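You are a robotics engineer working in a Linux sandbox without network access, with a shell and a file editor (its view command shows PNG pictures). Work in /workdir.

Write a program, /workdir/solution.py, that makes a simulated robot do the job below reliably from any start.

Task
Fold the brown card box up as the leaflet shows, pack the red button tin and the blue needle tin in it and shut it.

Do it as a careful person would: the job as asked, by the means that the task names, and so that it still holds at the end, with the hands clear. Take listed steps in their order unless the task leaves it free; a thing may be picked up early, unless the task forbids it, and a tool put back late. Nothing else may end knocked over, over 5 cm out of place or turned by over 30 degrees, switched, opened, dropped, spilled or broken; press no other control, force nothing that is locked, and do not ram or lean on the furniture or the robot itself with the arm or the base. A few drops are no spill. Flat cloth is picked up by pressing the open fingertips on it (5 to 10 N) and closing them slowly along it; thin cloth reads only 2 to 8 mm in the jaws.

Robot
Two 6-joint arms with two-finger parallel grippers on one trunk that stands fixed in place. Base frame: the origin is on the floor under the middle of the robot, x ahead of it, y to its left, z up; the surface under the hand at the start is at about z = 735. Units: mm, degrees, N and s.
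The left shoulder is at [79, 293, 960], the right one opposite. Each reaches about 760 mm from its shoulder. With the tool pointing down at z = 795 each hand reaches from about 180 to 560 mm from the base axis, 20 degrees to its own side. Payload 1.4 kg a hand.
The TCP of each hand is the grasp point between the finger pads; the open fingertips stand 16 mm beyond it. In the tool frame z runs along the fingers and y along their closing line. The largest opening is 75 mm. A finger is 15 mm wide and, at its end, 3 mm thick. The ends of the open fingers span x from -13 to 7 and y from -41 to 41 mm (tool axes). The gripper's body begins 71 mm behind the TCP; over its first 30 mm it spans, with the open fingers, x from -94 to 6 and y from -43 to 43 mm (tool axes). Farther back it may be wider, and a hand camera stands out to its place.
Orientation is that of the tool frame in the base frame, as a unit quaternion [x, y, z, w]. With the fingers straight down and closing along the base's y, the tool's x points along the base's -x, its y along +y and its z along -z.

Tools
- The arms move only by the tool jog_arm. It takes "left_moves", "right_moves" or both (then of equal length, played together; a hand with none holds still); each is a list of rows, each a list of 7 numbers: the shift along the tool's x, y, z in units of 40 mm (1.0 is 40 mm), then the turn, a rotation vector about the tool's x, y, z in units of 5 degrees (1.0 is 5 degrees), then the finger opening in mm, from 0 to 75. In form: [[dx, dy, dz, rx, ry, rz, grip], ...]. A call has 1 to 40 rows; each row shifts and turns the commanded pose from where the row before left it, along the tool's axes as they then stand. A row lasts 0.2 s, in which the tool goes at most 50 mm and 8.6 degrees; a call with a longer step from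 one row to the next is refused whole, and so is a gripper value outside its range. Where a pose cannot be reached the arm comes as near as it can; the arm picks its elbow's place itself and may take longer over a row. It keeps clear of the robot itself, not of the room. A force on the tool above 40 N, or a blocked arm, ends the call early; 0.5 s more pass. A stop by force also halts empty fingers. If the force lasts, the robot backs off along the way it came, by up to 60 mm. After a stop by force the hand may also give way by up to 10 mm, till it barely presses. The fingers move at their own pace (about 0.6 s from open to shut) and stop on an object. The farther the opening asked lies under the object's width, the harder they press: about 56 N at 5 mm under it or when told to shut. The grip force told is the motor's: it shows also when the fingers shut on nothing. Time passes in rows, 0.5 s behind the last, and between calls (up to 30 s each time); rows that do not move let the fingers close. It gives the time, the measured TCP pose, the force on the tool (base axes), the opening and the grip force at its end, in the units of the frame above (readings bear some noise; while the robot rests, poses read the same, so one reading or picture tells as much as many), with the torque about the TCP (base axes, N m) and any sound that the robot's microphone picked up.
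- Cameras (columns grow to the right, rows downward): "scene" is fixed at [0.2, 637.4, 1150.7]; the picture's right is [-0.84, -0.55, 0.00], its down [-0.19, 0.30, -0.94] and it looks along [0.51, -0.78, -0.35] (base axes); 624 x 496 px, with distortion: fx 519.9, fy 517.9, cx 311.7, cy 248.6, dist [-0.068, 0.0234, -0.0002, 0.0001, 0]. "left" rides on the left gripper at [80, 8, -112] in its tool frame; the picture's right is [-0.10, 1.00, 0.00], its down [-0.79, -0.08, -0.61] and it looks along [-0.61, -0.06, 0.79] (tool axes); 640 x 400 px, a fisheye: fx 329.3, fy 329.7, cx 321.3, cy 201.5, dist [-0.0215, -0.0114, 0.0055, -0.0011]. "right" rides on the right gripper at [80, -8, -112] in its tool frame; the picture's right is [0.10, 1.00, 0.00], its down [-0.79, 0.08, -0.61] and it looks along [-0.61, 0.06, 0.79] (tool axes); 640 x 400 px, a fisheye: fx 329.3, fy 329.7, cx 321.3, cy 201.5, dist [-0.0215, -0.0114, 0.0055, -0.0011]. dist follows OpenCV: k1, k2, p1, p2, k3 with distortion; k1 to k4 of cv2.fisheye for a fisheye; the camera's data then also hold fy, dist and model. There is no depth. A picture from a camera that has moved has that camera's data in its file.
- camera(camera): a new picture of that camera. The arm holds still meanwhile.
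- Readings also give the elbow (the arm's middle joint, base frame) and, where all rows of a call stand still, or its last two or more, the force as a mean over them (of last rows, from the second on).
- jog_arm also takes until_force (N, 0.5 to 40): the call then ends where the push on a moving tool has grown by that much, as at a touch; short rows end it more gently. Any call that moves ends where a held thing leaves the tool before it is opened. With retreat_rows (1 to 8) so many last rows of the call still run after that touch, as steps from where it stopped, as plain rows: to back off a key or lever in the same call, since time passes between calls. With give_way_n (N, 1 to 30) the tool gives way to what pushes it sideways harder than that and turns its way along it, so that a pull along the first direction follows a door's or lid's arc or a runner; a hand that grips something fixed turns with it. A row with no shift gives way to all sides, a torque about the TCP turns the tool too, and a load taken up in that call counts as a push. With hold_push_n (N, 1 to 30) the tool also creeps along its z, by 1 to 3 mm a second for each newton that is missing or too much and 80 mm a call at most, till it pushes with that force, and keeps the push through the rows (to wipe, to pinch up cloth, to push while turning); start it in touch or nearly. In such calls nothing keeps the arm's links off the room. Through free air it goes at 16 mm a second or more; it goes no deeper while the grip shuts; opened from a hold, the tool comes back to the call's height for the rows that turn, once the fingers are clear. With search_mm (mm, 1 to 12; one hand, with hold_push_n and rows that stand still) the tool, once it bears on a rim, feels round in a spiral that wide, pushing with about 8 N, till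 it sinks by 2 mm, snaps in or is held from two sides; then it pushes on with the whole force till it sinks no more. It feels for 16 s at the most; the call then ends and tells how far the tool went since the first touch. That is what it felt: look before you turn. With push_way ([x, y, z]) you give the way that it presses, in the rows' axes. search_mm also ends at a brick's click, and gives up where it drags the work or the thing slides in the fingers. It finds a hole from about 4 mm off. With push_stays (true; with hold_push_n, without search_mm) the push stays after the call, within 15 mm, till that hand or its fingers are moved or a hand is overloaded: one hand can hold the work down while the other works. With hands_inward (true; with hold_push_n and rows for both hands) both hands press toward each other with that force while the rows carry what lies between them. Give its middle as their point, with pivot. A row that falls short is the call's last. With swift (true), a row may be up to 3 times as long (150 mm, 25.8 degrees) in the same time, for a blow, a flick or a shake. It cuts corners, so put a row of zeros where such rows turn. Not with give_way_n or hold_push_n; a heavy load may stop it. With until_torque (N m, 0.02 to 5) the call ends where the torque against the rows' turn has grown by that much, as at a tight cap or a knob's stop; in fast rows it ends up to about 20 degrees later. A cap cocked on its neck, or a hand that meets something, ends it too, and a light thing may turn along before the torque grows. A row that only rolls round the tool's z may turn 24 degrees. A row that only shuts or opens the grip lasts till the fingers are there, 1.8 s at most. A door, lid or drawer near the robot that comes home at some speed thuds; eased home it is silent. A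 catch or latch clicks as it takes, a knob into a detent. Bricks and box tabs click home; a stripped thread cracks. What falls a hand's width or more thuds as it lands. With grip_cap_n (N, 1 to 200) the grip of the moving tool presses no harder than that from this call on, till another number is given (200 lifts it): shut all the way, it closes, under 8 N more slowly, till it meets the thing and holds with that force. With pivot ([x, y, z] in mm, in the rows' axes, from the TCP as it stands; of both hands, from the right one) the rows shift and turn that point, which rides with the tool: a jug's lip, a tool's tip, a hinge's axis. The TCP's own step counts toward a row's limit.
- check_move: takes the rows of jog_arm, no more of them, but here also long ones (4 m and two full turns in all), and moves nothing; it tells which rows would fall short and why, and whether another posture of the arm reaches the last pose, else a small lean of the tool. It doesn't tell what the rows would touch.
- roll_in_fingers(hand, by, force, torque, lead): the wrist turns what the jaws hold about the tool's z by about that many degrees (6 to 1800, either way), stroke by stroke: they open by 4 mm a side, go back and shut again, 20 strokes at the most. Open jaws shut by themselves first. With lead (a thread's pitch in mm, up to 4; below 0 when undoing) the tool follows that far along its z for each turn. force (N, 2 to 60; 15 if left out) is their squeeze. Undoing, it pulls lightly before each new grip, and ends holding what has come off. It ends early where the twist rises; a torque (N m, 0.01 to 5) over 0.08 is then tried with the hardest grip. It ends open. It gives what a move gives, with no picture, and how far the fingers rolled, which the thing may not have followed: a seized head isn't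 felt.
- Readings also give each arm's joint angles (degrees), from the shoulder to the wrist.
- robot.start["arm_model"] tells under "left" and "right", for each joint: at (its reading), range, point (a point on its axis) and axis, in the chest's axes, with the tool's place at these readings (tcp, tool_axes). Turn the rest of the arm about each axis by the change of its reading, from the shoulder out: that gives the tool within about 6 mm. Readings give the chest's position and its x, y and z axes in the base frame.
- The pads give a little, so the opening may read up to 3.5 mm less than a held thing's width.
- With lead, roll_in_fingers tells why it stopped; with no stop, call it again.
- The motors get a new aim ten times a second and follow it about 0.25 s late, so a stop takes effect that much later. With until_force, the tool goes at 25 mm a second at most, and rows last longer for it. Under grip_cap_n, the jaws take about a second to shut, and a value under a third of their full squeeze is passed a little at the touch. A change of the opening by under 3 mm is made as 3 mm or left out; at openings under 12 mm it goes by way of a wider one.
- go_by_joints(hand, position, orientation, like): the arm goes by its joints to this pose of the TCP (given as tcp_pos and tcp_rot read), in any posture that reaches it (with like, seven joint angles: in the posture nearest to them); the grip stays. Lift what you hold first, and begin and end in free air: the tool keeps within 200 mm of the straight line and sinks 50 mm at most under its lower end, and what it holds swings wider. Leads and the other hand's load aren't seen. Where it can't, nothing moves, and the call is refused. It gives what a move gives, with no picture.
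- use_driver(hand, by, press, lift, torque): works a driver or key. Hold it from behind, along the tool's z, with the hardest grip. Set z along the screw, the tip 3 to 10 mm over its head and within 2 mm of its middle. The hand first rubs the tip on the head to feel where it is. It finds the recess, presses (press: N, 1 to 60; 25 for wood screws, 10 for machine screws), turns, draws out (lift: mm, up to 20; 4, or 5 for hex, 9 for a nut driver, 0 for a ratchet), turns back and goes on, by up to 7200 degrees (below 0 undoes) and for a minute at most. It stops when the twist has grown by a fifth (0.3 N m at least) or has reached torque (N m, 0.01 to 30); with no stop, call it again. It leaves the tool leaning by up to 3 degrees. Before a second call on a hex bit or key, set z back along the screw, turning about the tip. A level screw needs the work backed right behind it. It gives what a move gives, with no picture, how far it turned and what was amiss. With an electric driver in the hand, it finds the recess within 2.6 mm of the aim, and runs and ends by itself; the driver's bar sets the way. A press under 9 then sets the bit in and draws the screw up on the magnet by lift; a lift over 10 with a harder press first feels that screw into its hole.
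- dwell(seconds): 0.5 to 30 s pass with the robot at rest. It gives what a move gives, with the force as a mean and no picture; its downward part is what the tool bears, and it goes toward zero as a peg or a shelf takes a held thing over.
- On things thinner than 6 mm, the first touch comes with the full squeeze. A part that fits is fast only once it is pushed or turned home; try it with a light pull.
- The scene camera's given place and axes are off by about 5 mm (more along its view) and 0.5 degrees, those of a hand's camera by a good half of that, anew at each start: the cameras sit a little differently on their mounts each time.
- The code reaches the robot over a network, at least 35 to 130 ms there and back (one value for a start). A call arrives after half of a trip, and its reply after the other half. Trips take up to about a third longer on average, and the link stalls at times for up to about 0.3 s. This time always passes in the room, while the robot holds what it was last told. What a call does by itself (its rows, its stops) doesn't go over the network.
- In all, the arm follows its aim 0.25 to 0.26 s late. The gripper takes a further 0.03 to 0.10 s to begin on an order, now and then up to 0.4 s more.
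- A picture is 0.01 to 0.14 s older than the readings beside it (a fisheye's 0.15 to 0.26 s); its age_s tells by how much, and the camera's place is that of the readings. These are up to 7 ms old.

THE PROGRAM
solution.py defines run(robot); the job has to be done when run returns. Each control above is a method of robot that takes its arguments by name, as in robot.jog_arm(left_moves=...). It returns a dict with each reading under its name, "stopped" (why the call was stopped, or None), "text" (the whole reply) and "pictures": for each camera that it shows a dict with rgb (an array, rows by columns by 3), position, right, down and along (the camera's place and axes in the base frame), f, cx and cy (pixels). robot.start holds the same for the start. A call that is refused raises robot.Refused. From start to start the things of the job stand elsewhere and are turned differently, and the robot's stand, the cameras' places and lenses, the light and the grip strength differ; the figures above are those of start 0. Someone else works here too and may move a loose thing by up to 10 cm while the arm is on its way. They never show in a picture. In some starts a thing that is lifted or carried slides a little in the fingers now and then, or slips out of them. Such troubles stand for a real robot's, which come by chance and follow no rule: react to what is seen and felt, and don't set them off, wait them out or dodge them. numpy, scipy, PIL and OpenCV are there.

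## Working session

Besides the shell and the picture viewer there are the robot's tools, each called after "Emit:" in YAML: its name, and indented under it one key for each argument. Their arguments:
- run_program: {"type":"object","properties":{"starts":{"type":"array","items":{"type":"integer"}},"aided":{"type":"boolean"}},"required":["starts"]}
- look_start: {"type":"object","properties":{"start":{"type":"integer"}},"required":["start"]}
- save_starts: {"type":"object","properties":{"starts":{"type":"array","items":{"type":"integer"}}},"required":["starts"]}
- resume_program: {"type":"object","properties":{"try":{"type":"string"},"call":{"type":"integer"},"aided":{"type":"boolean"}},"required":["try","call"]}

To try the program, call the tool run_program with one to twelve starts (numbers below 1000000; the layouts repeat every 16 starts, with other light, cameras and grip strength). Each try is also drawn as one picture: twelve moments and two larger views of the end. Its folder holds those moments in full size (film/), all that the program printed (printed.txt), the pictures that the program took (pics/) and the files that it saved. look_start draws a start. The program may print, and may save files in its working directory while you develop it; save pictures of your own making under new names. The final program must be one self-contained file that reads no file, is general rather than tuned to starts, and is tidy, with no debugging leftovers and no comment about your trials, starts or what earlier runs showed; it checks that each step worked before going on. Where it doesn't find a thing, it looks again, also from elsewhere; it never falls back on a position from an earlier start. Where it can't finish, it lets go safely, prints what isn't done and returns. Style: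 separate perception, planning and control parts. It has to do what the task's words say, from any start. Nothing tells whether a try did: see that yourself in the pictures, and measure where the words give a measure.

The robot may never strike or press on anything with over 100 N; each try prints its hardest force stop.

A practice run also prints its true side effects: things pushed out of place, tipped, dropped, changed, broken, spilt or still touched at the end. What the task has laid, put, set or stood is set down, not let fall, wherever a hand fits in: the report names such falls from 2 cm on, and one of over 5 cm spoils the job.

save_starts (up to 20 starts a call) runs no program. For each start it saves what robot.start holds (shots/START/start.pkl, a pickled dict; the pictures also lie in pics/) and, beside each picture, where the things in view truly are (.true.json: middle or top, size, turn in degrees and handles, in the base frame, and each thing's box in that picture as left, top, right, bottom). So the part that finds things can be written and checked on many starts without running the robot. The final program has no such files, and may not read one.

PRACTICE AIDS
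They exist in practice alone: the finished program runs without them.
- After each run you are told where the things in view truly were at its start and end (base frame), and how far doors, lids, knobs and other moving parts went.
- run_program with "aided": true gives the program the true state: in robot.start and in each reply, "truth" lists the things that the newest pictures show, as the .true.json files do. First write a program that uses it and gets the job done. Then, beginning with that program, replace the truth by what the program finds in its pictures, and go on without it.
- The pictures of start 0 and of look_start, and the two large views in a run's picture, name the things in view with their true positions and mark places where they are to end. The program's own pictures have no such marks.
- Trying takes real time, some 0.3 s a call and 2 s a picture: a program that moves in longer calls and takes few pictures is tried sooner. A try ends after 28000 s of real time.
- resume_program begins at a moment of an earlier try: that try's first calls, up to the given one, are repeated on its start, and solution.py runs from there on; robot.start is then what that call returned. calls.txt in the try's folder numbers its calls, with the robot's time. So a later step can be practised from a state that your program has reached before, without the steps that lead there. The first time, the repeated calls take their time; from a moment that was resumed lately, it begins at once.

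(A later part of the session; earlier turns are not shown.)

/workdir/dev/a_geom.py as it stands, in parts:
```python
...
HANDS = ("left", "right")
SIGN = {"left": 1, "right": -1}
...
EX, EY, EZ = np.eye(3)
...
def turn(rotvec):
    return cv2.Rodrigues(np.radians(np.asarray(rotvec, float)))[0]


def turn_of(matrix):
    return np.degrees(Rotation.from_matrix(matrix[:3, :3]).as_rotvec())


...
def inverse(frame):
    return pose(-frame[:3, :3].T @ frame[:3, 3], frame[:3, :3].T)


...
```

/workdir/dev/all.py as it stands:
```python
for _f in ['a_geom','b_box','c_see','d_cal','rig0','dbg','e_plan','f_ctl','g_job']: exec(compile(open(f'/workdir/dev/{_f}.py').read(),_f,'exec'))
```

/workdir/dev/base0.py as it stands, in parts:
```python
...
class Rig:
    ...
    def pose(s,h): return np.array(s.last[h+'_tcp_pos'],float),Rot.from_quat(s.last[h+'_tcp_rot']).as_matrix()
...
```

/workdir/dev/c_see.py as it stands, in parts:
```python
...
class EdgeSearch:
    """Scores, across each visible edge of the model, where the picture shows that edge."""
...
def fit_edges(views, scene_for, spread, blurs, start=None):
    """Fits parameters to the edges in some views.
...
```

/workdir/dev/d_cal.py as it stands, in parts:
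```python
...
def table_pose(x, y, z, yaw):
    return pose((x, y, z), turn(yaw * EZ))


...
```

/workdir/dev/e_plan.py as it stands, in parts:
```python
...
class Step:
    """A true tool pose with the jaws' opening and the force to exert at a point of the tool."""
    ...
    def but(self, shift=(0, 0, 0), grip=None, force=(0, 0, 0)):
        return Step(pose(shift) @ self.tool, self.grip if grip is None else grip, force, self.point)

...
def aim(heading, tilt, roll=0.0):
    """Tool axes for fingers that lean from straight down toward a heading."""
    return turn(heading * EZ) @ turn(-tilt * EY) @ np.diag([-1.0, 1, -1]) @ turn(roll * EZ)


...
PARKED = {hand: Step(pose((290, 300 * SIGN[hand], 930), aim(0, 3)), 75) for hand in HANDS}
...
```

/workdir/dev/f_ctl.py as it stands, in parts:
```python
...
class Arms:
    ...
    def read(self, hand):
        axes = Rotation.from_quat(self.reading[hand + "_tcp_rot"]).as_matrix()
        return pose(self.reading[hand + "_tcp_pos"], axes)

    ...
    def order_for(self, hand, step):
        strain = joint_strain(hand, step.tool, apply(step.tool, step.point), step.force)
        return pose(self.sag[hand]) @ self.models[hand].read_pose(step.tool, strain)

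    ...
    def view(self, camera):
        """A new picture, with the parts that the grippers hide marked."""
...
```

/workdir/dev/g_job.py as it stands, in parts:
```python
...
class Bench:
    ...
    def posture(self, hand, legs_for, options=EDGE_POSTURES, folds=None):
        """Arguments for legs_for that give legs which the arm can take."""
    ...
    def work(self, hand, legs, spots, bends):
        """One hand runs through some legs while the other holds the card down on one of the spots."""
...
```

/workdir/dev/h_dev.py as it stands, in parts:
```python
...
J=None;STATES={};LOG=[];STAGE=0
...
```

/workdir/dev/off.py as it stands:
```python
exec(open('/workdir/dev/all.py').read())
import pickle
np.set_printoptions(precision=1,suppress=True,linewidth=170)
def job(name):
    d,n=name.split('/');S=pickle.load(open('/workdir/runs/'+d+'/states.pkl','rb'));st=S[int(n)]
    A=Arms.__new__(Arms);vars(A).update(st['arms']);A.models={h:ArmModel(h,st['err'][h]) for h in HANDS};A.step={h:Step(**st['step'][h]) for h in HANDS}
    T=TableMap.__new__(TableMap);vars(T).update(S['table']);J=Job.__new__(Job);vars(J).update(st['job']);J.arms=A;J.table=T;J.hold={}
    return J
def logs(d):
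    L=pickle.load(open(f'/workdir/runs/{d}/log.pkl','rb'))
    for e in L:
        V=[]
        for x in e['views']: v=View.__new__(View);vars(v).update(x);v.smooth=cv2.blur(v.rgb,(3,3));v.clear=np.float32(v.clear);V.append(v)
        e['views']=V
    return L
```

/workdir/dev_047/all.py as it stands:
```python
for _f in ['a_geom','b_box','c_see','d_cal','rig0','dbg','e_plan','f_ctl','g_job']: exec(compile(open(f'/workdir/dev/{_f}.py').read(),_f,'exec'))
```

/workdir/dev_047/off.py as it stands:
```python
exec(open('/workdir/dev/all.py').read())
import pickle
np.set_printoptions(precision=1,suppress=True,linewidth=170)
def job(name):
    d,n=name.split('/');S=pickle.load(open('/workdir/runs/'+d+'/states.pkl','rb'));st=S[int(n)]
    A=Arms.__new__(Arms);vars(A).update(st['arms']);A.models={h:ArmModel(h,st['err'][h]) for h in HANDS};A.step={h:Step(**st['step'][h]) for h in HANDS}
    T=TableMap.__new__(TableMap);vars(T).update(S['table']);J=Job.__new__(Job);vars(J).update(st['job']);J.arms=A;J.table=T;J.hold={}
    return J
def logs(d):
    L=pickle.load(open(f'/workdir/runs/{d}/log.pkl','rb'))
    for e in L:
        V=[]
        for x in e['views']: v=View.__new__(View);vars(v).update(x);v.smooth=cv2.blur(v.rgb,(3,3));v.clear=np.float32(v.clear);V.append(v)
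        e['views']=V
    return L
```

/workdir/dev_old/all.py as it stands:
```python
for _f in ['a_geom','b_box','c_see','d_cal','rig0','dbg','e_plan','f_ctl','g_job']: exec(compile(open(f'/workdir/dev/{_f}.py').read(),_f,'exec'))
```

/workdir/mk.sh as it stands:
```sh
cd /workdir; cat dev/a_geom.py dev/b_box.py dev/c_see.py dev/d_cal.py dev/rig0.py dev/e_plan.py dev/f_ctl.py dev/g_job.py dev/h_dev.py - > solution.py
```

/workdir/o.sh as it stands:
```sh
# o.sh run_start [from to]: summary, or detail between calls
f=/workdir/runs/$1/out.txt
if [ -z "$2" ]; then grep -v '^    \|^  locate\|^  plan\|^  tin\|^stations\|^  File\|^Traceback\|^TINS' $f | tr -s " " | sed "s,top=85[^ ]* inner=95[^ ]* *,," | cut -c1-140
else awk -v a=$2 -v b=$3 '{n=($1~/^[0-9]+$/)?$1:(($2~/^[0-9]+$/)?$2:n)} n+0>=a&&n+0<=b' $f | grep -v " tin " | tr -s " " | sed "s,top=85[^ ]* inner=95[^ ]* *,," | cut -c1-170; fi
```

```bash
cd /workdir && cat dev/d_cal.py; cat dev/a_geom.py
```

```text
TIP_MARKS = vec((6.5, -39.3, 16), (6.5, 39.3, 16))


def find_fingertips(hand, views):
    """Pixels of the open fingers' tips, from views with different backgrounds."""
    view, mount = views[0], CAMERA_MOUNT[hand]
    grey = np.mean([v.rgb.mean(2) / v.rgb[100:250, 180:460].mean() for v in views], 0).astype(np.float32)
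    grey = cv2.GaussianBlur(grey, (0, 0), 0.8)
    slope = np.dstack([cv2.Sobel(grey, cv2.CV_32F, 1, 0), cv2.Sobel(grey, cv2.CV_32F, 0, 1)])
    shifts = np.mgrid[-22:22.1:0.25, -22:22.1:0.25].reshape(2, -1).T
    found = []
    for mark, s in zip(TIP_MARKS, (-1, 1)):
        rim = vec((6.5, 42.8, 2), (6.5, 40.6, 16), (6.5, 37.9, 16), (-2, 37.7, 16)) * (1, s, 1)
        corners = view.project(mount, rim)
        total = 0
        for a, b in zip(corners, corners[1:]):
            normal = unit(b - a)[::-1] * (-s, s)
            line = np.linspace(a, b, 10)[1:-1]
            total = total + np.sqrt(np.maximum(sample(slope, line[:, None] + shifts) @ normal, 0)).mean(0)
        found.append(view.project(mount, mark) + shifts[np.argmax(total)])
    return np.array(found)


class ArmModel:
    """What an arm's readings leave out: its joints' zero errors and its camera's seat."""

    def __init__(self, hand, errors=np.zeros(12)):
        self.hand = hand
        self.errors = errors
        self.mount = nudge(errors[6:]) @ CAMERA_MOUNT[hand]

    def true_pose(self, read):
        return tool_pose(self.hand, joints_for(self.hand, read) + self.errors[:6])

    def read_pose(self, true, strain=0.0):
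        return tool_pose(self.hand, joints_for(self.hand, true) - self.errors[:6] + strain)


def table_pose(x, y, z, yaw):
    return pose((x, y, z), turn(yaw * EZ))


def yaw_of(frame):
    return atan2(frame[1, 0], frame[0, 0])


def sight_blank(view, box):
    """A list with the sighting of the flat blank in a hand's view, if it is there."""
    mount = CAMERA_MOUNT[view.name]
    tool = aim_by_silhouette(view, inverse(box) @ view.pose) @ inverse(mount)
    x, information, (search,) = fit_edges([view], lambda p: ([tool @ nudge(p) @ mount], {}),
                                          [15, 15, 15, 4, 4, 4], [14, 8, 4, 2, 1])
    if (search.sure > 0.4).sum() < 0.75 * max(len(search.sure), 60):
        return []
    return [(view.name, view.read_tool, tool @ nudge(x), information)]


def calibrate(sightings, fingertips, box):
    """Arm models and the box's pose that explain the sightings of the flat blank, and the misfit.

    A sighting is (hand, read tool pose, tool pose in the box's frame for the
    nominal camera seat, information on the latter).
    """
    spread = np.r_[np.tile([1.5, 1, 1.5, 3, 3, 3, 2.5, 2.5, 2.5, 0.3, 0.3, 0.3], 2), 30, 30, 10, 10]
    noise = np.diag([0.7, 0.7, 0.7, 0.2, 0.2, 0.2]) ** 2
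    scales = [np.linalg.cholesky(np.linalg.inv(np.linalg.inv(s[3] + 1e-4 * np.eye(6)) + noise)).T
              for s in sightings]

    def unpack(x):
        return {h: ArmModel(h, x[12 * k:12 * k + 12]) for k, h in enumerate(HANDS)}, box @ table_pose(*x[24:])

    def misses(x):
        arms, frame = unpack(x)
        out = [x / spread]
        for (hand, read, seen, _), scale in zip(sightings, scales):
            arm = arms[hand]
            error = inverse(frame @ seen) @ arm.true_pose(read) @ nudge(arm.errors[6:])
            out.append(scale @ np.r_[error[:3, 3], turn_of(error)])
        for hand, (view, pixels) in fingertips.items():
            out.append((view.project(arms[hand].mount, TIP_MARKS) - pixels).ravel() / 0.3)
        return np.concatenate(out)

    fit = least_squares(misses, np.zeros(len(spread)), loss="soft_l1", f_scale=2, x_scale=spread, ftol=1e-4)
    return (*unpack(fit.x), np.sqrt(np.mean(fit.fun**2)))



def fit_box(views, box, folds, blurs):
    """Refines the box's pose and its folds. Also gives the cameras' poses in its frame and the share of edges found."""
    fast = LOCKED if is_locked(folds) else {}
    folds = {**folds, **fast}
    bent = [name for name in folds if folds[name] and name not in fast]
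    first = 3 + 6 * len(views)

    def unpack(p):
        return box @ table_pose(p[0], p[1], 0, p[2]), {**folds, **{n: folds[n] + d for n, d in zip(bent, p[first:])}}

    def scene_for(p):
        frame, angles = unpack(p)
        return [inverse(frame) @ view.pose @ nudge(p[3 + 6 * k:]) for k, view in enumerate(views)], angles

    spread = [15, 15, 5] + [3, 3, 3, 0.5, 0.5, 0.5] * len(views) + [4] * len(bent)
    p, _, searches = fit_edges(views, scene_for, spread, blurs)
    return (*unpack(p), scene_for(p)[0], (np.concatenate([search.sure for search in searches]) > 0.4).mean())


def scan_folds(views, cameras, folds, guesses):
    """The folds that fit the views best: from the best guess on, each of its panels is tried at all angles."""
    cards = [evidence(view, "card") for view in views]

    def agreement(trial):
        total = 0.0
        for view, camera, card in zip(views, cameras, cards):
            search = EdgeSearch(view, camera, trial, 5)
            total += (search.match(np.zeros(len(search.score)), 1.5)[1] - 0.3).sum()
            total += (silhouette(view, camera, trial) * card).sum() / 50
        return total

    best = max(({**folds, **guess} for guess in guesses), key=agreement)
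    for name in guesses[0]:
        angles = range(-90 if "ear" in name else 0, 130, 3)
        best = max(({**best, name: angle} for angle in (best[name], *angles)),
                   key=lambda trial: agreement(trial) - min(2, abs(trial[name] - best[name]) / 10))
    return best


def read_box(views, box, folds, guesses):
    """The box's pose, its folds and the share of its edges that was found, given guesses at what has changed."""
    readings = []
    for guess in guesses:
        solids = panel_solids({**folds, **guess})
        rough, _ = search_outline(views, "card", solids, box, 160, range(-40, 41, 5), 4)
        rough, _ = search_outline(views, "card", solids, rough, 40, range(-6, 7, 2), 4)
        for start in (box, rough) if far_apart(rough, box, 7, 3) else (box,):
            frame, _, cameras, _ = fit_box(views, start, {**folds, **guess}, [8, 4, 2])
            frame, angles, _, share = fit_box(views, frame, scan_folds(views, cameras, folds, guesses), [4, 2, 1])
            readings.append((frame, angles, share))
    return max(readings, key=lambda reading: reading[2])


def find_tin(views, name, near, reach):
    """A tin's pose near a place, and how well the views bear it out."""
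    tin = TINS[name]
    turns = 360 / len(tin.turns)
    rough, _ = search_outline(views, name, [tin.solid], pose(near), reach, np.arange(0, turns, 15), 3)
    return search_outline(views, name, [tin.solid], rough, 12, range(-14, 15, 2), 1)


def find_tins(views, height):
    """The poses of those tins that the views show."""
    found = {name: find_tin(views, name, (420, 0, height), 480) for name in TINS}
    return {name: place for name, (place, fit) in found.items() if fit > 0.6}


class TableMap:
    """How far each place lies inside the bare table (negative outside of it)."""

    CELL = 5
    PLACES = np.moveaxis(np.mgrid[0:1000:CELL, -700:700:CELL], 0, -1).astype(float)

    def __init__(self, views, height, loose):
        self.height = height
        ground = np.pad(self.PLACES, ((0, 0), (0, 0), (0, 1)), constant_values=height)
        votes = sum(sample(evidence(view, "table"), view.project(view.pose, ground)) for view in views)
        bare = (votes > 0) | (self.distance_to(loose) < 15)
        bare = cv2.morphologyEx(bare.astype(np.uint8), cv2.MORPH_CLOSE, np.ones((5, 5), np.uint8))
        self.depth = self.distances(bare) - self.distances(1 - bare)

    def distances(self, mask):
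        return self.CELL * cv2.distanceTransform(mask, cv2.DIST_L2, 5)

    def cells(self, points):
        return ((np.asarray(points)[..., :2] - self.PLACES[0, 0]) / self.CELL)[..., ::-1]

    def distance_to(self, solids):
        free = np.ones(self.PLACES.shape[:2], np.uint8)
        for solid in solids:
            cv2.fillConvexPoly(free, cv2.convexHull(np.int32(16 * self.cells(solid))), 0, shift=4)
        return self.distances(free)

    def at(self, chart, points):
        return sample(chart, self.cells(points))

    def room(self, points):
        return self.at(self.depth, points)


from contextlib import suppress
from functools import partial
from itertools import product

import cv2
import numpy as np
from scipy.optimize import least_squares
from scipy.spatial.transform import Rotation

# ---------------------------------------------------------------------------
# Geometry: poses are 4 x 4 matrices, lengths are mm, angles are degrees.
# ---------------------------------------------------------------------------

HANDS = ("left", "right")
SIGN = {"left": 1, "right": -1}
OTHER = {"left": "right", "right": "left"}
EX, EY, EZ = np.eye(3)


def vec(*values):
    return np.array(values, float)


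def unit(v):
    v = np.asarray(v, float)
    return v / np.maximum(np.linalg.norm(v, axis=-1, keepdims=True), 1e-9)


def sin(angle):
    return np.sin(np.radians(angle))


def cos(angle):
    return np.cos(np.radians(angle))


def atan2(y, x):
    return np.degrees(np.arctan2(y, x))


def wrap(angle, period=360.0):
    return (angle + period / 2) % period - period / 2


def turn(rotvec):
    return cv2.Rodrigues(np.radians(np.asarray(rotvec, float)))[0]


def turn_of(matrix):
    return np.degrees(Rotation.from_matrix(matrix[:3, :3]).as_rotvec())


def pose(place=(0, 0, 0), axes=None):
    result = np.eye(4)
    result[:3, 3] = place
    if axes is not None:
        result[:3, :3] = axes
    return result


def inverse(frame):
    return pose(-frame[:3, :3].T @ frame[:3, 3], frame[:3, :3].T)


def apply(frame, points):
    return np.asarray(points, float) @ frame[:3, :3].T + frame[:3, 3]


def about(point, rotvec):
    """The motion that turns about a line through the point."""
    axes = turn(rotvec)
    return pose(point - axes @ point, axes)


def gap(a, b):
    """Shift and turn that lead from pose a to pose b, in the outer axes."""
    return b[:3, 3] - a[:3, 3], turn_of(b[:3, :3] @ a[:3, :3].T)


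def far_apart(a, b, distance, angle):
    return (np.linalg.norm(gap(a, b), axis=1) > (distance, angle)).any()


def blend(a, b, share):
    shift, rotvec = gap(a, b)
    return pose(a[:3, 3] + share * shift, turn(share * rotvec) @ a[:3, :3])


# ---------------------------------------------------------------------------
# Model of the arms
# ---------------------------------------------------------------------------

ARM_ROOT = {hand: vec(60, 300 * SIGN[hand], 960) for hand in HANDS}
SHOULDER_OUT, UPPER_ARM, FOREARM, FOREARM_BEND, WRIST_LINK = 20.0, 264.0, 252.24, 13.76, 74.0
WRIST_TO_TCP = vec(44, 0, 166.3)
JOINT_LOW = vec(-148, -88, 2, -88, 2, -118)
JOINT_HIGH = vec(173, 118, 175, 88, 178, 118)
JOINT_STIFFNESS = np.radians(1000 * vec(380, 450, 450, 14, 13, 13))  # N mm a degree


def arm_chain(hand, q):
    """Tool pose, and a point on and the direction of each joint's axis."""
    s = SIGN[hand]
    out = vec(cos(q[0]), -s * sin(q[0]), 0)
    across = vec(-out[1], out[0], 0)

    def ray(elevation):
        return cos(elevation) * out + sin(elevation) * EZ

    shoulder = ARM_ROOT[hand] + SHOULDER_OUT * out
    elbow = shoulder + UPPER_ARM * ray(90 - q[1])
    knuckle = elbow + FOREARM * ray(90 - q[1] - q[2] + FOREARM_BEND)
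    pitch = 90 - q[1] - q[2] - q[3]
    link, normal = ray(pitch), ray(pitch + 90)
    wrist = knuckle + WRIST_LINK * link
    axes = np.column_stack([-normal, across, link])
    axes = axes @ turn(-s * (q[4] - 90) * EX) @ turn(-s * q[5] * EZ)
    points = np.array([ARM_ROOT[hand], shoulder, elbow, knuckle, wrist, wrist])
    directions = np.array([-s * EZ, across, across, across, s * normal, -s * axes[:, 2]])
    return pose(wrist + axes @ WRIST_TO_TCP, axes), points, directions


def tool_pose(hand, q):
    return arm_chain(hand, q)[0]


def joints_for(hand, tool):
    """Elbow-up joint angles for a tool pose; the elbow's is negative beyond reach."""
    s = SIGN[hand]
    axes = tool[:3, :3]
    wrist = tool[:3, 3] - axes @ WRIST_TO_TCP - ARM_ROOT[hand]
    heading = atan2(wrist[1], wrist[0])
    out = vec(cos(heading), sin(heading), 0)
    across = vec(-out[1], out[0], 0)
    pitch = wrap(atan2(axes[2, 2], axes[:, 2] @ out) + 60) - 60
    link = cos(pitch) * out + sin(pitch) * EZ
    normal = -sin(pitch) * out + cos(pitch) * EZ
    reach = wrist - WRIST_LINK * link - SHOULDER_OUT * out
    span = np.linalg.norm(reach)
    cosine = (span**2 - UPPER_ARM**2 - FOREARM**2) / (2 * UPPER_ARM * FOREARM)
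    bend = np.degrees(np.arccos(np.clip(cosine, -1, 1)))
    lift = atan2(reach[2], reach @ out) + atan2(FOREARM * sin(bend), UPPER_ARM + FOREARM * cos(bend))
    sway = -np.degrees(np.arcsin(np.clip(axes[:, 2] @ across, -1, 1)))
    rest = (np.column_stack([-normal, across, link]) @ turn(sway * EX)).T @ axes
    q = vec(-s * heading, 90 - lift, bend + FOREARM_BEND, lift - bend - FOREARM_BEND - pitch,
            90 - s * sway, -s * atan2(rest[1, 0], rest[0, 0]))
    if cosine > 1:
        q[2] = UPPER_ARM + FOREARM - span
    return q


def joint_margin(hand, tool):
    """Degrees left to the nearest joint limit or to the stretched elbow."""
    q = joints_for(hand, tool)
    return min((q - JOINT_LOW).min(), (JOINT_HIGH - q).min(), (q[2] - FOREARM_BEND - 10) / 2)


def joint_strain(hand, tool, point, force):
    """How far the joints must be ordered beyond their place to exert a force at a point."""
    _, points, directions = arm_chain(hand, joints_for(hand, tool))
    return np.cross(directions, point - points) @ force / JOINT_STIFFNESS
```

```bash
cd /workdir && sh o.sh 059_start18 407 440 | cut -c1-200; echo; grep -A14 'LOOK 469' runs/059_start30/out.txt | tr -s ' ' | cut -c1-260; echo; grep -A8 'LOOK 383' runs/059_start24/out.txt | tr -s ' '| cut -c1-260; echo; grep -A50 'LOOK 296' runs/059_start30/out.txt | grep -v '^    \|locate' | tr -s ' '| cut -c1-230; sed -n 476,494p runs/059_start30/calls.txt
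```

```text
LOOK 407 t823 [403 60 y-68]<410 71 y-65> q0.59 flap=61/63
 plan r ease 64 z[-0.4 0. -0.9]; hold [20. 0.] ease 19 apart 25 card 7 fing 22 z[ 0.7 -0.2 -0.7]
 locate 411 r [ 6.1 -2.7 -1.2 0.9] 124/181
 locate 412 l [ 4.2 1.5 -0.6 0.2] 94/139
 413 l [15.7 -1. -1.1] e[-4.3 -1. -1.1] F[-2 1 18] <410 70 736 y-66 t0>
 414 r [194.1 -72.4 16. ] e[-1.2 -1. 0. ] F[-1 -2 2] w2.4/25.0N <410 70 736 y-65 t0> rw=90
 415 r [151.8 -71.7 89.5] e[-0.1 -0.3 -0.5] F[ 2 -2 0] w2.4/25.8N back=32 lid=14
 417 r [139.5 -70.4 115.6] e[-0.7 1. -2. ] F[ 0 2 -3] back=9 lid=-2
LOOK 422 t860 [403 57 y-67]<410 70 y-65> q0.69 back=7/9 lid=1/-2 rw=88/89
 plan r ease 31 z[-0.6 0.3 -0.8]; hold [-20. 0.] ease 30 apart 42 card 5 fing 8 z[ 0.6 -0.1 -0.8]
 locate 426 r [20.7 7.4 0.7 -0.5] 131/207
folding up the back wall: the box is not where it was
LOOK 437 t893 [403 57 y-67]<410 70 y-65> q0.70 back=8/9 lid=0/-2
 plan r ease 31 z[-0.6 0.3 -0.8]; hold [-20. 0.] ease 30 apart 42 card 5 fing 8 z[ 0.6 -0.1 -0.8]

LOOK 469 t868 [406 61 y-67]<408 43 y-70> q0.62 flap=59/61
 tin 469 blue [ 357. -305.] y100 fit 1.47 ([341.0, -315.0, 744.0], 97.0, 0)
 tin 469 red [298. 312.] y0 fit 0.25 ([311.0, 295.0, 744.0], -61.0, 0)
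 plan r ease 48 z[-0.4 0. -0.9]; hold [20. 0.] ease 19 apart 26 card 7 fing 22 z[ 0.7 -0.2 -0.7]
 locate 473 r [ 4.9 -4.9 -0.7 1.3] 124/190
 locate 474 l [ 2.2 -0.4 -3.6 0. ] 68/147
 475 l [15.4 -0.5 -1.6] e[-4.6 -0.5 -1.6] F[-2 -1 21] <408 43 736 y-70 t0>
 476 r [194.1 -72.6 15.2] e[-1.2 -1.2 -0.8] F[0 3 1] w2.4/27.8N rw=90
 477 r [153.5 -72.4 91.2] e[ 1.6 -1. 1.2] F[ 4 -5 2] w2.4/27.6N back=31 lid=17
 479 r [140.9 -70.8 115.2] e[ 0.7 0.6 -2.3] F[ 1 0 -2] back=6 lid=2
!! 480 ['left hand out of reach, approached as far as the arm can: row 6 (row 6: the arm would meet the other arm; short by 18.0 mm and 0.0 degrees)']
lifting the lid: a move fell short (out of reach)
!! 481 ['left hand out of reach, approached as far as the arm can: row 4 (row 4: the arm would meet the other arm; short by 13.0 mm and 0.0 degrees)']
!! 482 ['left hand out of reach, approached as far as the arm can: row 1 (row 1: the arm would meet the other arm; short by 13.0 mm and 0.0 degrees)']
!! 487 ['left hand out of reach, approached as far as the arm can: row 2 (row 2: the arm would meet the other arm; short by 17.0 mm and 0.0 degrees)']

LOOK 383 t768 [404 61 y-68]<414 44 y-70> q0.60 flap=61/64
 tin 383 blue [ 366. -343.] y68 fit 1.14 ([359.0, -352.0, 744.0], -121.0, 0)
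 tin 383 red [297. 312.] y-6 fit 0.31 ([315.0, 295.0, 744.0], -17.0, 0)
 plan r ease 55 z[-0.4 0. -0.9]; hold [20. 0.] ease 19 apart 25 card 7 fing 22 z[ 0.7 -0.2 -0.7]
 locate 387 r [ 5.1 -4.9 -0.7 1.3] 128/187
 locate 388 l [ 1.1 -1.5 -2.5 1.4] 57/115
 389 l [16.8 -1. -1.6] e[-3.2 -1. -1.6] F[-2 -1 20] <414 44 736 y-70 t0>
 390 r [194.5 -72.3 14.4] e[-0.8 -0.9 -1.6] F[ 0 -4 0] w2.4/25.9N rw=90
 391 r [152.9 -71.5 91.2] e[ 1. -0.1 1.3] F[ 4 -5 0] w2.4/26.2N back=31 lid=18

LOOK 296 t567 [353 2 y-1]<356 -9 y-3> q0.73 lbe=97/97
 tin 296 blue [ 358. -309.] y103 fit 1.28 ([341.0, -315.0, 744.0], 97.0, 0)
 tin 296 red [299. 311.] y14 fit 1.25 ([311.0, 295.0, 744.0], -61.0, 0)
 plan r ease 47 z[ 0.2 0.5 -0.8]; hold [-10. 25.] ease 18 apart 20 card -1 fing 7 z[ 0.5 -0.2 -0.8]
!! 302 ["left hand out of reach, approached as far as the arm can: row 9 (row 9: the arm would meet the robot's body; short by 7.0 mm and 1.0 degrees)"]
folding in the right back ear: a move fell short (out of reach)
!! 303 ["left hand out of reach, approached as far as the arm can: row 4 (row 4: the arm would meet the robot's body; short by 13.0 mm and 0.0 degrees)"]
!! 304 ["left hand out of reach, approached as far as the arm can: row 1 (row 1: the arm would meet the robot's body; short by 13.0 mm and 0.0 degrees)"]
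LOOK 313 t593 [354 2 y-1]<357 -10 y-3> q0.70 rbe=74/75
 tin 313 blue [ 356. -304.] y102 fit 1.54 ([341.0, -315.0, 744.0], 97.0, 0)
 tin 313 red [300. 312.] y10 fit 0.82 ([311.0, 295.0, 744.0], -61.0, 0)
 plan r ease 47 z[ 0.2 0.5 -0.8]; hold [-10. 25.] ease 18 apart 20 card -1 fing 7 z[ 0.5 -0.2 -0.8]
!! 319 ["left hand out of reach, approached as far as the arm can: row 8 (row 8: the arm would meet the robot's body; short by 5.0 mm and 1.0 degrees)"]
folding in the right back ear: a move fell short (out of reach)
!! 320 ["left hand out of reach, approached as far as the arm can: row 4 (row 4: the arm would meet the robot's body; short by 13.0 mm and 0.0 degrees)"]
!! 321 ["left hand out of reach, approached as far as the arm can: row 1 (row 1: the arm would meet the robot's body; short by 11.0 mm and 0.0 degrees)"]
LOOK 330 t619 [356 1 y-1]<359 -12 y-3> q0.71 rbe=74/75
 tin 330 blue [ 355. -303.] y102 fit 1.54 ([341.0, -315.0, 744.0], 97.0, 0)
 tin 330 red [299. 312.] y0 fit 0.82 ([311.0, 295.0, 744.0], -61.0, 0)
 plan r ease 47 z[ 0.2 0.5 -0.8]; hold [-10. 25.] ease 18 apart 20 card -1 fing 7 z[ 0.5 -0.2 -0.8]
!! 336 ["left hand out of reach, approached as far as the arm can: row 10 (row 10: the arm would meet the robot's body; short by 8.0 mm and 2.0 degrees)"]
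folding in the right back ear: a move fell short (out of reach)
!! 337 ["left hand out of reach, approached as far as the arm can: row 4 (row 4: the arm would meet the robot's body; short by 13.0 mm and 0.0 degrees)"]
!! 338 ["left hand out of reach, approached as far as the arm can: row 1 (row 1: the arm would meet the robot's body; short by 12.0 mm and 0.0 degrees)"]
LOOK 347 t645 [359 -1 y-1]<362 -14 y-3> q0.68 rbe=74/75
 tin 347 blue [ 355. -303.] y102 fit 1.53 ([341.0, -315.0, 744.0], 97.0, 0)
 tin 347 red [300. 312.] y0 fit 0.81 ([311.0, 295.0, 744.0], -61.0, 0)
 plan r ease 47 z[ 0.2 0.5 -0.8]; hold [-10. 25.] ease 18 apart 20 card -1 fing 7 z[ 0.5 -0.2 -0.8]
!! 353 ["left hand out of reach, approached as far as the arm can: row 10 (row 10: the arm would meet the robot's body; short by 4.0 mm and 1.0 degrees)"]
folding in the right back ear: a move fell short (out of reach)
!! 354 ["left hand out of reach, approached as far as the arm can: row 4 (row 4: the arm would meet the robot's body; short by 13.0 mm and 0.0 degrees)"]
!! 355 ["left hand out of reach, approached as far as the arm can: row 1 (row 1: the arm would meet the robot's body; short by 12.0 mm and 0.0 degrees)"]
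LOOK 364 t670 [361 -3 y-1]<363 -16 y-3> q0.70 rbe=74/75
 tin 364 blue [ 355. -303.] y102 fit 1.56 ([341.0, -315.0, 744.0], 97.0, 0)
 tin 364 red [300. 312.] y-14 fit 0.81 ([311.0, 295.0, 744.0], -61.0, 0)
 plan r ease 47 z[ 0.2 0.5 -0.8]; hold [-10. 25.] ease 18 apart 21 card -1 fing 7 z[ 0.5 -0.2 -0.8]
LOOK 378 t702 [357 -3 y-0]<365 -18 y-3> q0.68 rbe=99/101
 tin 378 blue [ 355. -304.] y101 fit 1.53 ([341.0, -315.0, 744.0], 97.0, 0)
476 888.6 s jog_arm
477 891.5 s jog_arm
478 894.0 s dwell
479 896.0 s jog_arm
480 897.8 s jog_arm
481 899.1 s jog_arm
482 899.9 s jog_arm
483 901.2 s jog_arm
484 902.0 s jog_arm
485 902.8 s go_by_joints
486 903.8 s jog_arm
487 905.2 s jog_arm
488 905.9 s jog_arm
489 907.3 s jog_arm
490 908.0 s jog_arm
491 908.8 s go_by_joints
492 909.5 s go_by_joints
```

```bash
cd /workdir && sh mk.sh <<'E'
RESUME='059_start18/422'
def main():
    A=J.arms
    def rows(hand,steps):
        last=A.ordered[hand];R=[]
        for s in steps:
            t=A.order_for(hand,s);d=inverse(last)@t;last=t
            R.append([float(v) for v in (*d[:3,3]/40,*turn_of(d)/5,s.grip)])
        return R
    def chk(paths):
        t=time.time()
        try: o=robot.r.check_move(**{h+'_moves':rows(h,p) for h,p in paths.items()})
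        except robot.Refused as e: print('REFUSED',e);return
        print('CHECK %.1f'%(time.time()-t),{k:v for k,v in o.items() if k not in('truth',) and not k.startswith(('left','right','chest'))})
    chk({h:[PARKED[h]] for h in HANDS})
    mid=Step(pose((400,0,850),aim(0,5)),0)
    chk({'left':[PARKED['left'],mid.but(100*EY),mid,mid.but(100*EY)],'right':[PARKED['right'],mid.but(-100*EY),mid,mid.but(-100*EY)]})
    chk({'left':[PARKED['left'],PARKED['left'].but((-170,0,-150)),PARKED['left']]*13})
    chk({'left':[PARKED['left'],PARKED['left'].but((-170,0,-150)),PARKED['left']]})
    hand=J.lid_hand
    raise_for = partial(raise_legs, J.folds)
    spots = [(-20, 0), (-35, 0), (-35, 40 * SIGN[hand]), (-35, -40 * SIGN[hand])]
    J.work(hand, raise_for(*J.posture(hand, raise_for)), spots, {"back": 90, "lid": 14})
E
```

```text
(no output)
```

Emit:
resume_program:
  try: "059_start18"
  call: 422
  aided: true

```text
start 18: the program ran to its end; ended at 870 s after 8 calls; force stops 0; side effects: none; picture: runs/060_start18/film.png
truly, at the start (base frame, mm): brown card box middle [399.0, 91.0, 736.0], turned -87.0 degrees; red button tin middle [358.0, 321.0, 744.0], turned -97.0 degrees; brown card box inside top [400.0, 91.0, 738.0], turned -87.0 degrees; blue needle tin middle [367.0, -118.0, 744.0], turned -61.0 degrees; brown card box left front ear middle [292.0, 187.0, 736.0], turned to -0.0 degrees (shut 90.0, open 0.0); brown card box right front ear middle [301.0, -15.0, 736.0], turned to -0.0 degrees (shut 90.0, open 0.0); brown card box right side middle [403.0, -10.0, 736.0], turned to -0.0 degrees (shut 90.0, open 0.0); brown card box left side middle [394.0, 192.0, 736.0], turned to -0.0 degrees (shut 90.0, open 0.0); brown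 card box front wall middle [297.0, 86.0, 736.0], turned to -0.0 degrees (shut 90.0, open 0.0); brown card box wall top middle [270.0, 85.0, 736.0], turned to -0.0 degrees (shut 90.0, open 0.0); brown card box inner wall middle [242.0, 84.0, 736.0], turned to 0.0 degrees (shut 90.0, open 0.0); brown card box right back ear middle [504.0, -6.0, 736.0], turned to 0.0 degrees (shut 90.0, open 0.0); brown card box left back ear middle [495.0, 196.0, 736.0], turned to 0.0 degrees (shut 90.0, open 0.0); brown card box back wall middle [500.0, 95.0, 736.0], turned to -0.0 degrees (shut 90.0, open 0.0); brown card box right lid wing middle [603.0, 9.0, 736.0], turned to 0.0 degrees (shut 90.0, open 0.0); brown card box left lid wing middle [595.0, 191.0, 736.0], turned to 0.0 degrees (shut 90.0, open 0.0)
truly, at the end (base frame, mm): brown card box middle [410.0, 70.0, 736.0], turned -155.0 degrees; red button tin middle [358.0, 321.0, 744.0], turned -97.0 degrees; brown card box inside top [411.0, 68.0, 738.0], turned -155.0 degrees; blue needle tin middle [313.0, -250.0, 744.0], turned 117.0 degrees; brown card box inner wall middle [381.0, 133.0, 761.0], turned to 90.8 degrees (shut 90.0, open 0.0); brown card box lid flap middle [525.0, -179.0, 779.0], turned to 62.7 degrees (shut 90.0, open 0.0); brown card box wall top middle [379.0, 137.0, 786.0], turned to 88.4 degrees (shut 90.0, open 0.0); brown card box front wall middle [378.0, 140.0, 761.0], turned to 89.4 degrees (shut 90.0, open 0.0); brown card box right front ear middle [337.0, 117.0, 761.0], turned to 89.6 degrees (shut 90.0, open 0.0); brown card box left front ear middle [422.0, 156.0, 761.0], turned to 89.6 degrees (shut 90.0, open 0.0); brown card box right side middle [341.0, 38.0, 761.0], turned to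 90.1 degrees (shut 90.0, open 0.0); brown card box left side middle [480.0, 102.0, 761.0], turned to 90.1 degrees (shut 90.0, open 0.0); brown card box right back ear middle [395.0, -14.0, 761.0], turned to 96.2 degrees (shut 90.0, open 0.0); brown card box left back ear middle [484.0, 28.0, 761.0], turned to 97.9 degrees (shut 90.0, open 0.0); brown card box lid middle [492.0, -108.0, 752.0], turned to -2.2 degrees (shut 90.0, open 0.0); brown card box right lid wing middle [427.0, -139.0, 771.0], turned to 89.1 degrees (shut 90.0, open 0.0)
truly, parts that move: brown card box left front ear turns from 90 (shut) to 0 (open) degrees: -0 at the start, -75.2 to 144.4 on the way, 89.6 at the end; brown card box right front ear turns from 90 (shut) to 0 (open) degrees: -0 at the start, -73.1 to 146.1 on the way, 89.6 at the end; brown card box right side turns from 90 (shut) to 0 (open) degrees: -0 at the start, -0 to 159.2 on the way, 90.1 at the end; brown card box left side turns from 90 (shut) to 0 (open) degrees: -0 at the start, -0 to 159.8 on the way, 90.1 at the end; brown card box front wall turns from 90 (shut) to 0 (open) degrees: -0 at the start, -0 to 90.5 on the way, 89.4 at the end; brown card box wall top turns from 90 (shut) to 0 (open) degrees: -0 at the start, -0 to 97.4 on the way, 88.4 at the end; brown card box inner wall turns from 90 (shut) to 0 (open) degrees: 0 at the start, -1.4 to 107.6 on the way, 90.8 at the end; brown card box right back ear turns from 90 (shut) to 0 (open) degrees: 0 at the start, -73.1 to 163.6 on the way, 96.2 at the end
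```

```bash
cd /workdir && cut -c1-900 runs/060_start18/out.txt; ls runs/060_start18 runs/060_start18/pics; cat dev/c_see.py | sed -n 95,305p
```

```text
CHECK 0.5 {'stopped': None, 'text': 'every row is in reach', 'every row is in reach': '', 'pictures': {}}
CHECK 0.3 {'stopped': None, 'text': 'left hand would fall short: row 3 (row 3: the arm would meet the other arm; short by 79.0 mm and 0.0 degrees; another posture of the arm reaches the last pose)\nright hand would fall short: row 3 (row 3: the arm would meet the other arm; short by 80.0 mm and 1.0 degrees; another posture of the arm reaches the last pose)', 'pictures': {}}
REFUSED row 26 goes too far
CHECK 0.2 {'stopped': None, 'text': "left hand would fall short: row 2, 3 (row 2: the arm would meet the robot's body; short by 147.0 mm and 0.0 degrees; another posture of the arm reaches the last pose)", 'pictures': {}}
  plan r ease 31 z[-0.6  0.3 -0.8]; hold [-20.   0.] ease 30 apart 42 card 5 fing 8 z[ 0.6 -0.1 -0.8]
  locate 426 r [20.1  8.8  0.5 -2.7] 108/170
Traceback (most recent call last):
  File "solution.py", line 1554, in approach
    self.locate(self.arms.view(hand))
    ~~~~~~~~~~~^^^^^^^^^^^^^^^^^^^^^^
  File "solution.py", line 2054, in locate
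    try: Job.locate(s,view)
         ~~~~~~~~~~^^^^^^^^
  File "solution.py", line 1576, in locate
    raise Trouble("the box is not where it was")
<run_path>.Trouble: the box is not where it was

real 14 cpu 4
runs/060_start18:
calls.txt
film
film.png
log.pkl
out.txt
pics
printed.txt
solution.py
states.pkl

runs/060_start18/pics:
472_right.json
472_right.png
480_right.json
480_right.png
            cv2.fillConvexPoly(blocked, cv2.convexHull(pixels), 1)
    return 1.0 - cv2.dilate(blocked, np.ones((2 * grow + 1,) * 2, np.uint8)).astype(np.float32)


def table_tint(view):
    """The tint of the table, which is the greenest wide area in front of the robot."""
    pixels = view.project(view.pose, np.mgrid[250:650:10, -400:400:10, :1].reshape(3, -1).T + TABLE_Z * EZ)
    colours = sample(view.smooth, pixels)
    tints = tint(colours[(sample(view.clear, pixels) > 0.99) & (colours.max(1) > 45)])
    return np.median(tints[tints[:, 0] < np.percentile(tints[:, 0], 20) + 0.05], 0)


def evidence(view, stuff):
    """For each pixel 1 if its colour speaks for the stuff, -1 if against it, else 0."""
    red, yellow = np.moveaxis(tint(view.smooth) - view.table_tint, -1, 0)
    lit = view.smooth.max(2) > 40
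    table = (np.abs(red) < 0.06) & (np.abs(yellow) < 0.11)
    if stuff == "table":
        return view.clear * (2 * (lit & table).astype(np.float32) - 1)
    if stuff == "card":
        card = (red > 0.15) & (red < 0.65) & (np.abs(yellow - 0.85 * red) < 0.16)
        return view.clear * lit * (card.astype(np.float32) - table)
    paint = (red > 0.35) & (red - yellow > 0.3) if stuff == "red" else (red < 0.03) & (yellow < -0.22)
    paint = cv2.morphologyEx((lit & paint).astype(np.uint8), cv2.MORPH_CLOSE, np.ones((5, 5), np.uint8))
    for patch in cv2.findContours(paint, cv2.RETR_EXTERNAL, cv2.CHAIN_APPROX_SIMPLE)[0]:
        cv2.fillConvexPoly(paint, cv2.convexHull(patch), 1)
    return view.clear * (2 * paint.astype(np.float32) - 1)


def search_outline(views, stuff, solids, guess, reach, turns, cell):
    """Shifts and turns convex solids about a guessed pose till their outline fits the stuff in the views.

    Returns the pose and the fit, which is 1 for each view that agrees in full.
    """
    half = int(1.2 * max(np.linalg.norm(solid, axis=1).max() + 30 for solid in solids) / cell)
    steps = cell * np.arange(-half - reach // cell, half + reach // cell + 1)
    ground = guess[:3, 3] + np.stack(np.meshgrid(steps, steps, [0]), -1)[:, :, 0]
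    maps = [sample(evidence(view, stuff), view.project(view.pose, ground)) for view in views]
    best = (guess, -np.inf)
    for angle in turns:
        axes = turn(angle * EZ) @ guess[:3, :3]
        total = 0
        for view, seen in zip(views, maps):
            eye = view.pose[:3, 3] - guess[:3, 3]
            inside = np.zeros((2 * half + 1,) * 2, np.float32)
            for solid in solids:
                rays = solid @ axes.T - eye
                shadow = (eye + rays * eye[2] / np.maximum(-rays[:, 2:], 10))[:, :2] / cell + half
                cv2.fillConvexPoly(inside, cv2.convexHull(np.int32(16 * shadow)), 1, shift=4)
            ring = cv2.dilate(inside, np.ones((half // 8 * 2 + 1,) * 2, np.uint8)) - inside
            total = total + cv2.matchTemplate(seen, inside / inside.sum() - ring / ring.sum(), cv2.TM_CCORR) / 2
        _, fit, _, (column, row) = cv2.minMaxLoc(total)
        if fit > best[1]:
            best = (pose(ground[row + half, column + half], axes), fit)
    return best


def silhouette(view, camera, folds):
    """Ones where the picture should show card, for a camera pose in the box's frame."""
    mask = np.zeros(view.clear.shape, np.float32)
    for frame, panel in zip(stacked_frames(folds), PANELS.values()):
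        cv2.fillPoly(mask, [np.int32(16 * view.project(camera, apply(frame, panel.rim)))], 1, shift=4)
    return mask


def aim_by_silhouette(view, camera, reach=50):
    """Turns the camera till the flat blank's silhouette lies on the card in the picture."""
    seen = np.pad(evidence(view, "card"), reach)
    shift = vec(*cv2.minMaxLoc(cv2.matchTemplate(seen, silhouette(view, camera, {}), cv2.TM_CCORR))[3]) - reach
    return camera @ pose(axes=turn(np.degrees(vec(shift[1], -shift[0], 0) / view.focal[0])))


class EdgeSearch:
    """Scores, across each visible edge of the model, where the picture shows that edge."""

    def __init__(self, view, camera, folds, reach):
        self.view = view
        frames = stacked_frames(folds)
        own = frames[MARKS.panel]
        eye = camera[:3, 3]
        sight = unit(eye - carry(own, MARKS.point))
        facing = (own[:, :3, 2] * sight).sum(1)
        flat = MARKS.point + np.outer(np.sign(facing), EZ) * CARD / 2
        bent = np.array([abs(folds.get(name, 0.0)) for name in PANELS])[MARKS.panel]
        inset = np.where(facing > 0, CARD / 2 * np.tan(np.radians(np.minimum(bent, 120)) / 2), 0)
        flat -= MARKS.outward * (MARKS.crease * inset)[:, None]
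        points = carry(own, flat)
        outward = carry(own, MARKS.outward, 0)
        pixel = view.project(camera, points)
        along = unit(view.project(camera, points + carry(own, MARKS.along, 0)) - pixel)
        normal = along[:, ::-1] * (1, -1)
        scale = ((view.project(camera, points + outward) - pixel) * normal).sum(1)
        normal *= np.sign(scale)[:, None]
        far_face = view.project(camera, carry(own, flat * (1, 1, -1)))
        band = np.maximum(((far_face - pixel) * normal).sum(1), 0) * ~MARKS.crease
        keep = (np.abs(facing) > 0.15) & (~MARKS.crease | (bent > 35)) & (sample(view.clear, pixel) > 0.99)
        keep &= ~hidden_by_card(frames, eye, points) & (MARKS.crease | ~self.in_slit(frames, points + 4 * outward, own))
        self.panel, self.flat, self.crease = MARKS.panel[keep], flat[keep], MARKS.crease[keep]
        self.pixel, self.normal = pixel[keep], normal[keep]
        self.offsets = np.arange(-reach, reach + 1.0)
        self.score = np.zeros((keep.sum(), len(self.offsets)))
        if keep.any():
            self.score = self.scores(along[keep], np.minimum(band[keep], 12), reach)
        self.place = self.peaks()

    @staticmethod
    def in_slit(frames, beyond, own):
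        """Edges that have a panel lying flush right beside them."""
        flush = np.zeros(len(beyond), bool)
        for frame, panel in zip(frames, PANELS.values()):
            p = apply(inverse(frame), beyond)
            hull = panel.outline
            inside = (p[:, :2] > hull.min(0)).all(1) & (p[:, :2] < hull.max(0)).all(1) & (np.abs(p[:, 2]) < 4)
            other = np.array([q is not panel for q in PANELS.values()])[MARKS.panel]
            flush |= inside & other & (np.abs(own[:, :3, 2] @ frame[:3, 2]) > 0.95)
        return flush

    def scores(self, along, band, reach):
        """Fits card face, dark cut face and background to the colours at each offset."""
        window = np.arange(-5.0, 18.0)
        steps = np.arange(-reach + window[0], reach + window[-1] + 1)
        line = self.pixel[:, None] + steps[None, :, None] * self.normal[:, None]
        image = self.view.rgb.astype(np.float32)
        colours = np.mean([sample(image, line + k * along[:, None]) for k in (-2, 0, 2)], 0)
        strips = np.lib.stride_tricks.sliding_window_view(colours, len(window), 1)
        face = np.tile(1 / (1 + np.exp(2.2 * window)), (len(band), 1))
        beyond = 1 / (1 + np.exp(2.2 * (band[:, None] - window)))
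        weight = (window <= band[:, None] + 5) * np.minimum(1, 3 / np.maximum(band, 1e-3)[:, None] + face + beyond)
        weight /= weight.sum(1, keepdims=True)
        basis = np.stack([face + 0.25 * (1 - face - beyond), beyond], 2)
        weighted = basis * weight[..., None]
        solver = weighted @ np.linalg.inv(basis.transpose(0, 2, 1) @ weighted)
        fitted = strips @ solver[:, None]
        mean = strips @ weight[:, None, :, None]
        misfit = strips - fitted @ basis.transpose(0, 2, 1)[:, None]
        contrast = vec((1, 1, 1), (6, -6, 0), (0, 3, -3)) / 3

        def power(values):
            return (((contrast @ values) ** 2).sum(2) * weight[:, None]).sum(2)

        gain = np.maximum(power(strips - mean) - 1.5 * power(misfit), 0)
        strength = np.sqrt(gain) / (mean[..., 0].mean(2) + 10)
        red, yellow = np.moveaxis(tint(fitted[..., 0]) - self.view.table_tint, -1, 0)
        off_colour = ((red - red.clip(0.24, 0.42)) / 0.09) ** 2 + ((yellow - 0.85 * red) / 0.2) ** 2
        clear = sample(self.view.clear, self.pixel[:, None] + self.offsets[None, :, None] * self.normal[:, None])
        self.trust = np.exp(-0.5 * np.maximum(off_colour - 1, 0)) * clear
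        return strength

    def peaks(self):
        """Keeps the local maxima of the scores and returns their places to a fraction of a pixel."""
        s = self.score
        if not len(s):
            return s
        before, after = np.roll(s, 1, 1), np.roll(s, -1, 1)
        peak = (s > before) & (s >= after)
        peak[:, [0, -1]] = False
        place = self.offsets + 0.5 * (after - before) / np.maximum(2 * s - before - after, 1e-6) * peak
        self.score = peak * self.trust * s**2 / (s**2 + 0.07**2) * (s > 0.025)
        return place

    def predict(self, camera, frames):
        pixels = self.view.project(camera, carry(frames[self.panel], self.flat))
        return ((pixels - self.pixel) * self.normal).sum(1)

    def match(self, predicted, blur):
        """The likely offset of each edge near the predicted one, and how sure it is."""
        likely = self.score * np.exp(-0.5 * ((self.place - predicted[:, None]) / blur) ** 2)
        total = likely.sum(1)
        return (likely * self.place).sum(1) / (total + 1e-12), total / (total + 0.25)


def fit_edges(views, scene_for, spread, blurs, start=None):
    """Fits parameters to the edges in some views.

    scene_for(parameters) gives the cameras' poses in the box's frame and the
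    folds. The prior is zero with the given spread, the search narrows through
    the blurs (pixels). Returns the parameters, the information that the
    pictures give on them, and each view's search with the sureness of its edges.
    """
    spread = np.asarray(spread, float)
    prior = np.diag(spread**-2) if spread.ndim == 1 else np.linalg.inv(spread)
    x = np.zeros(len(prior)) if start is None else np.array(start, float)

    def predict(parameters):
        cameras, folds = scene_for(parameters)
        frames = stacked_frames(folds)
        return [s.predict(camera, frames) for s, camera in zip(searches, cameras)]

    for blur in blurs:
        cameras, folds = scene_for(x)
        searches = [EdgeSearch(v, camera, folds, int(3 * blur) + 3) for v, camera in zip(views, cameras)]
        origin, here = x.copy(), predict(x)
        slopes = [np.array(s).T for s in zip(*[[(b - a) / 0.05 for a, b in zip(here, predict(x + 0.05 * d))]
                                               for d in np.eye(len(x))])]
        for _ in range(6):
            information, pull = np.zeros_like(prior), -prior @ x
            for search, base, slope in zip(searches, here, slopes):
                predicted = base + slope @ (x - origin)
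                found, search.sure = search.match(predicted, blur)
                search.miss = found - predicted
                weight = search.sure * np.where(search.crease, 0.2, 1) / (1 + 0.4 * blur) ** 2
                information += slope.T @ (slope * weight[:, None])
                pull += slope.T @ (weight * search.miss)
            x = x + np.linalg.solve(information + prior, pull)
    return x, information, searches


def nudge(six):
    return pose(six[:3], turn(six[3:6]))
```

```bash
cd /workdir
cat > /tmp/l1.py <<'E'
exec(open('/workdir/dev/off.py').read())
L=logs('060_start18');e=L[-1];view=e['views'][0];box=e['box'];folds=e['folds'];tool=e['tool']
print(folds)
def scene_for(p):
    frame = box @ table_pose(*p[:4])
    return [inverse(frame) @ tool @ pose(axes=turn(p[4:])) @ inverse(tool) @ view.pose], folds
ims=[]
def draw(p):
    im=view.rgb.copy();S=EdgeSearch(view,scene_for(p)[0][0],folds,4)
    for q in S.pixel: cv2.circle(im,(int(q[0]),int(q[1])),1,(255,0,255),-1)
    ims.append(im)
draw(np.zeros(7))
for bl in ([12,8,4,2,1],[8,4,2,1],[4,2,1]):
    p,_,(S,)=fit_edges([view], scene_for, [5, 5, 3, 2, 0.4, 0.4, 0.4], bl);print(bl,p,(S.sure>.4).sum(),len(S.sure));draw(p)
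cv2.imwrite('/tmp/l1.png',np.vstack([np.hstack(ims[:2]),np.hstack(ims[2:])])[...,::-1])
E
python3 /tmp/l1.py
```

```text
{'floor': 0.0, 'front': 90, 'top': 85, 'inner': 95, 'back': np.float64(7.2278151492274265), 'lid': np.float64(0.6431453461747019), 'flap': np.float64(59.215991598476194), 'left side': 90, 'left front ear': 90, 'left back ear': np.float64(98.02852189766706), 'left wing': np.float64(97.64367939394859), 'right side': 90, 'right front ear': 90, 'right back ear': np.float64(95.73778763499793), 'right wing': np.float64(88.00507462467098)}
[12, 8, 4, 2, 1] [20.1  8.8  0.5 -2.7 -0.1  0.5 -0.1] 108 170
[8, 4, 2, 1] [19.4  8.8  0.4 -2.7 -0.1  0.5 -0.1] 109 171
[4, 2, 1] [ 9.2  6.7 -1.6 -4.   0.2  0.7 -0. ] 84 181
```

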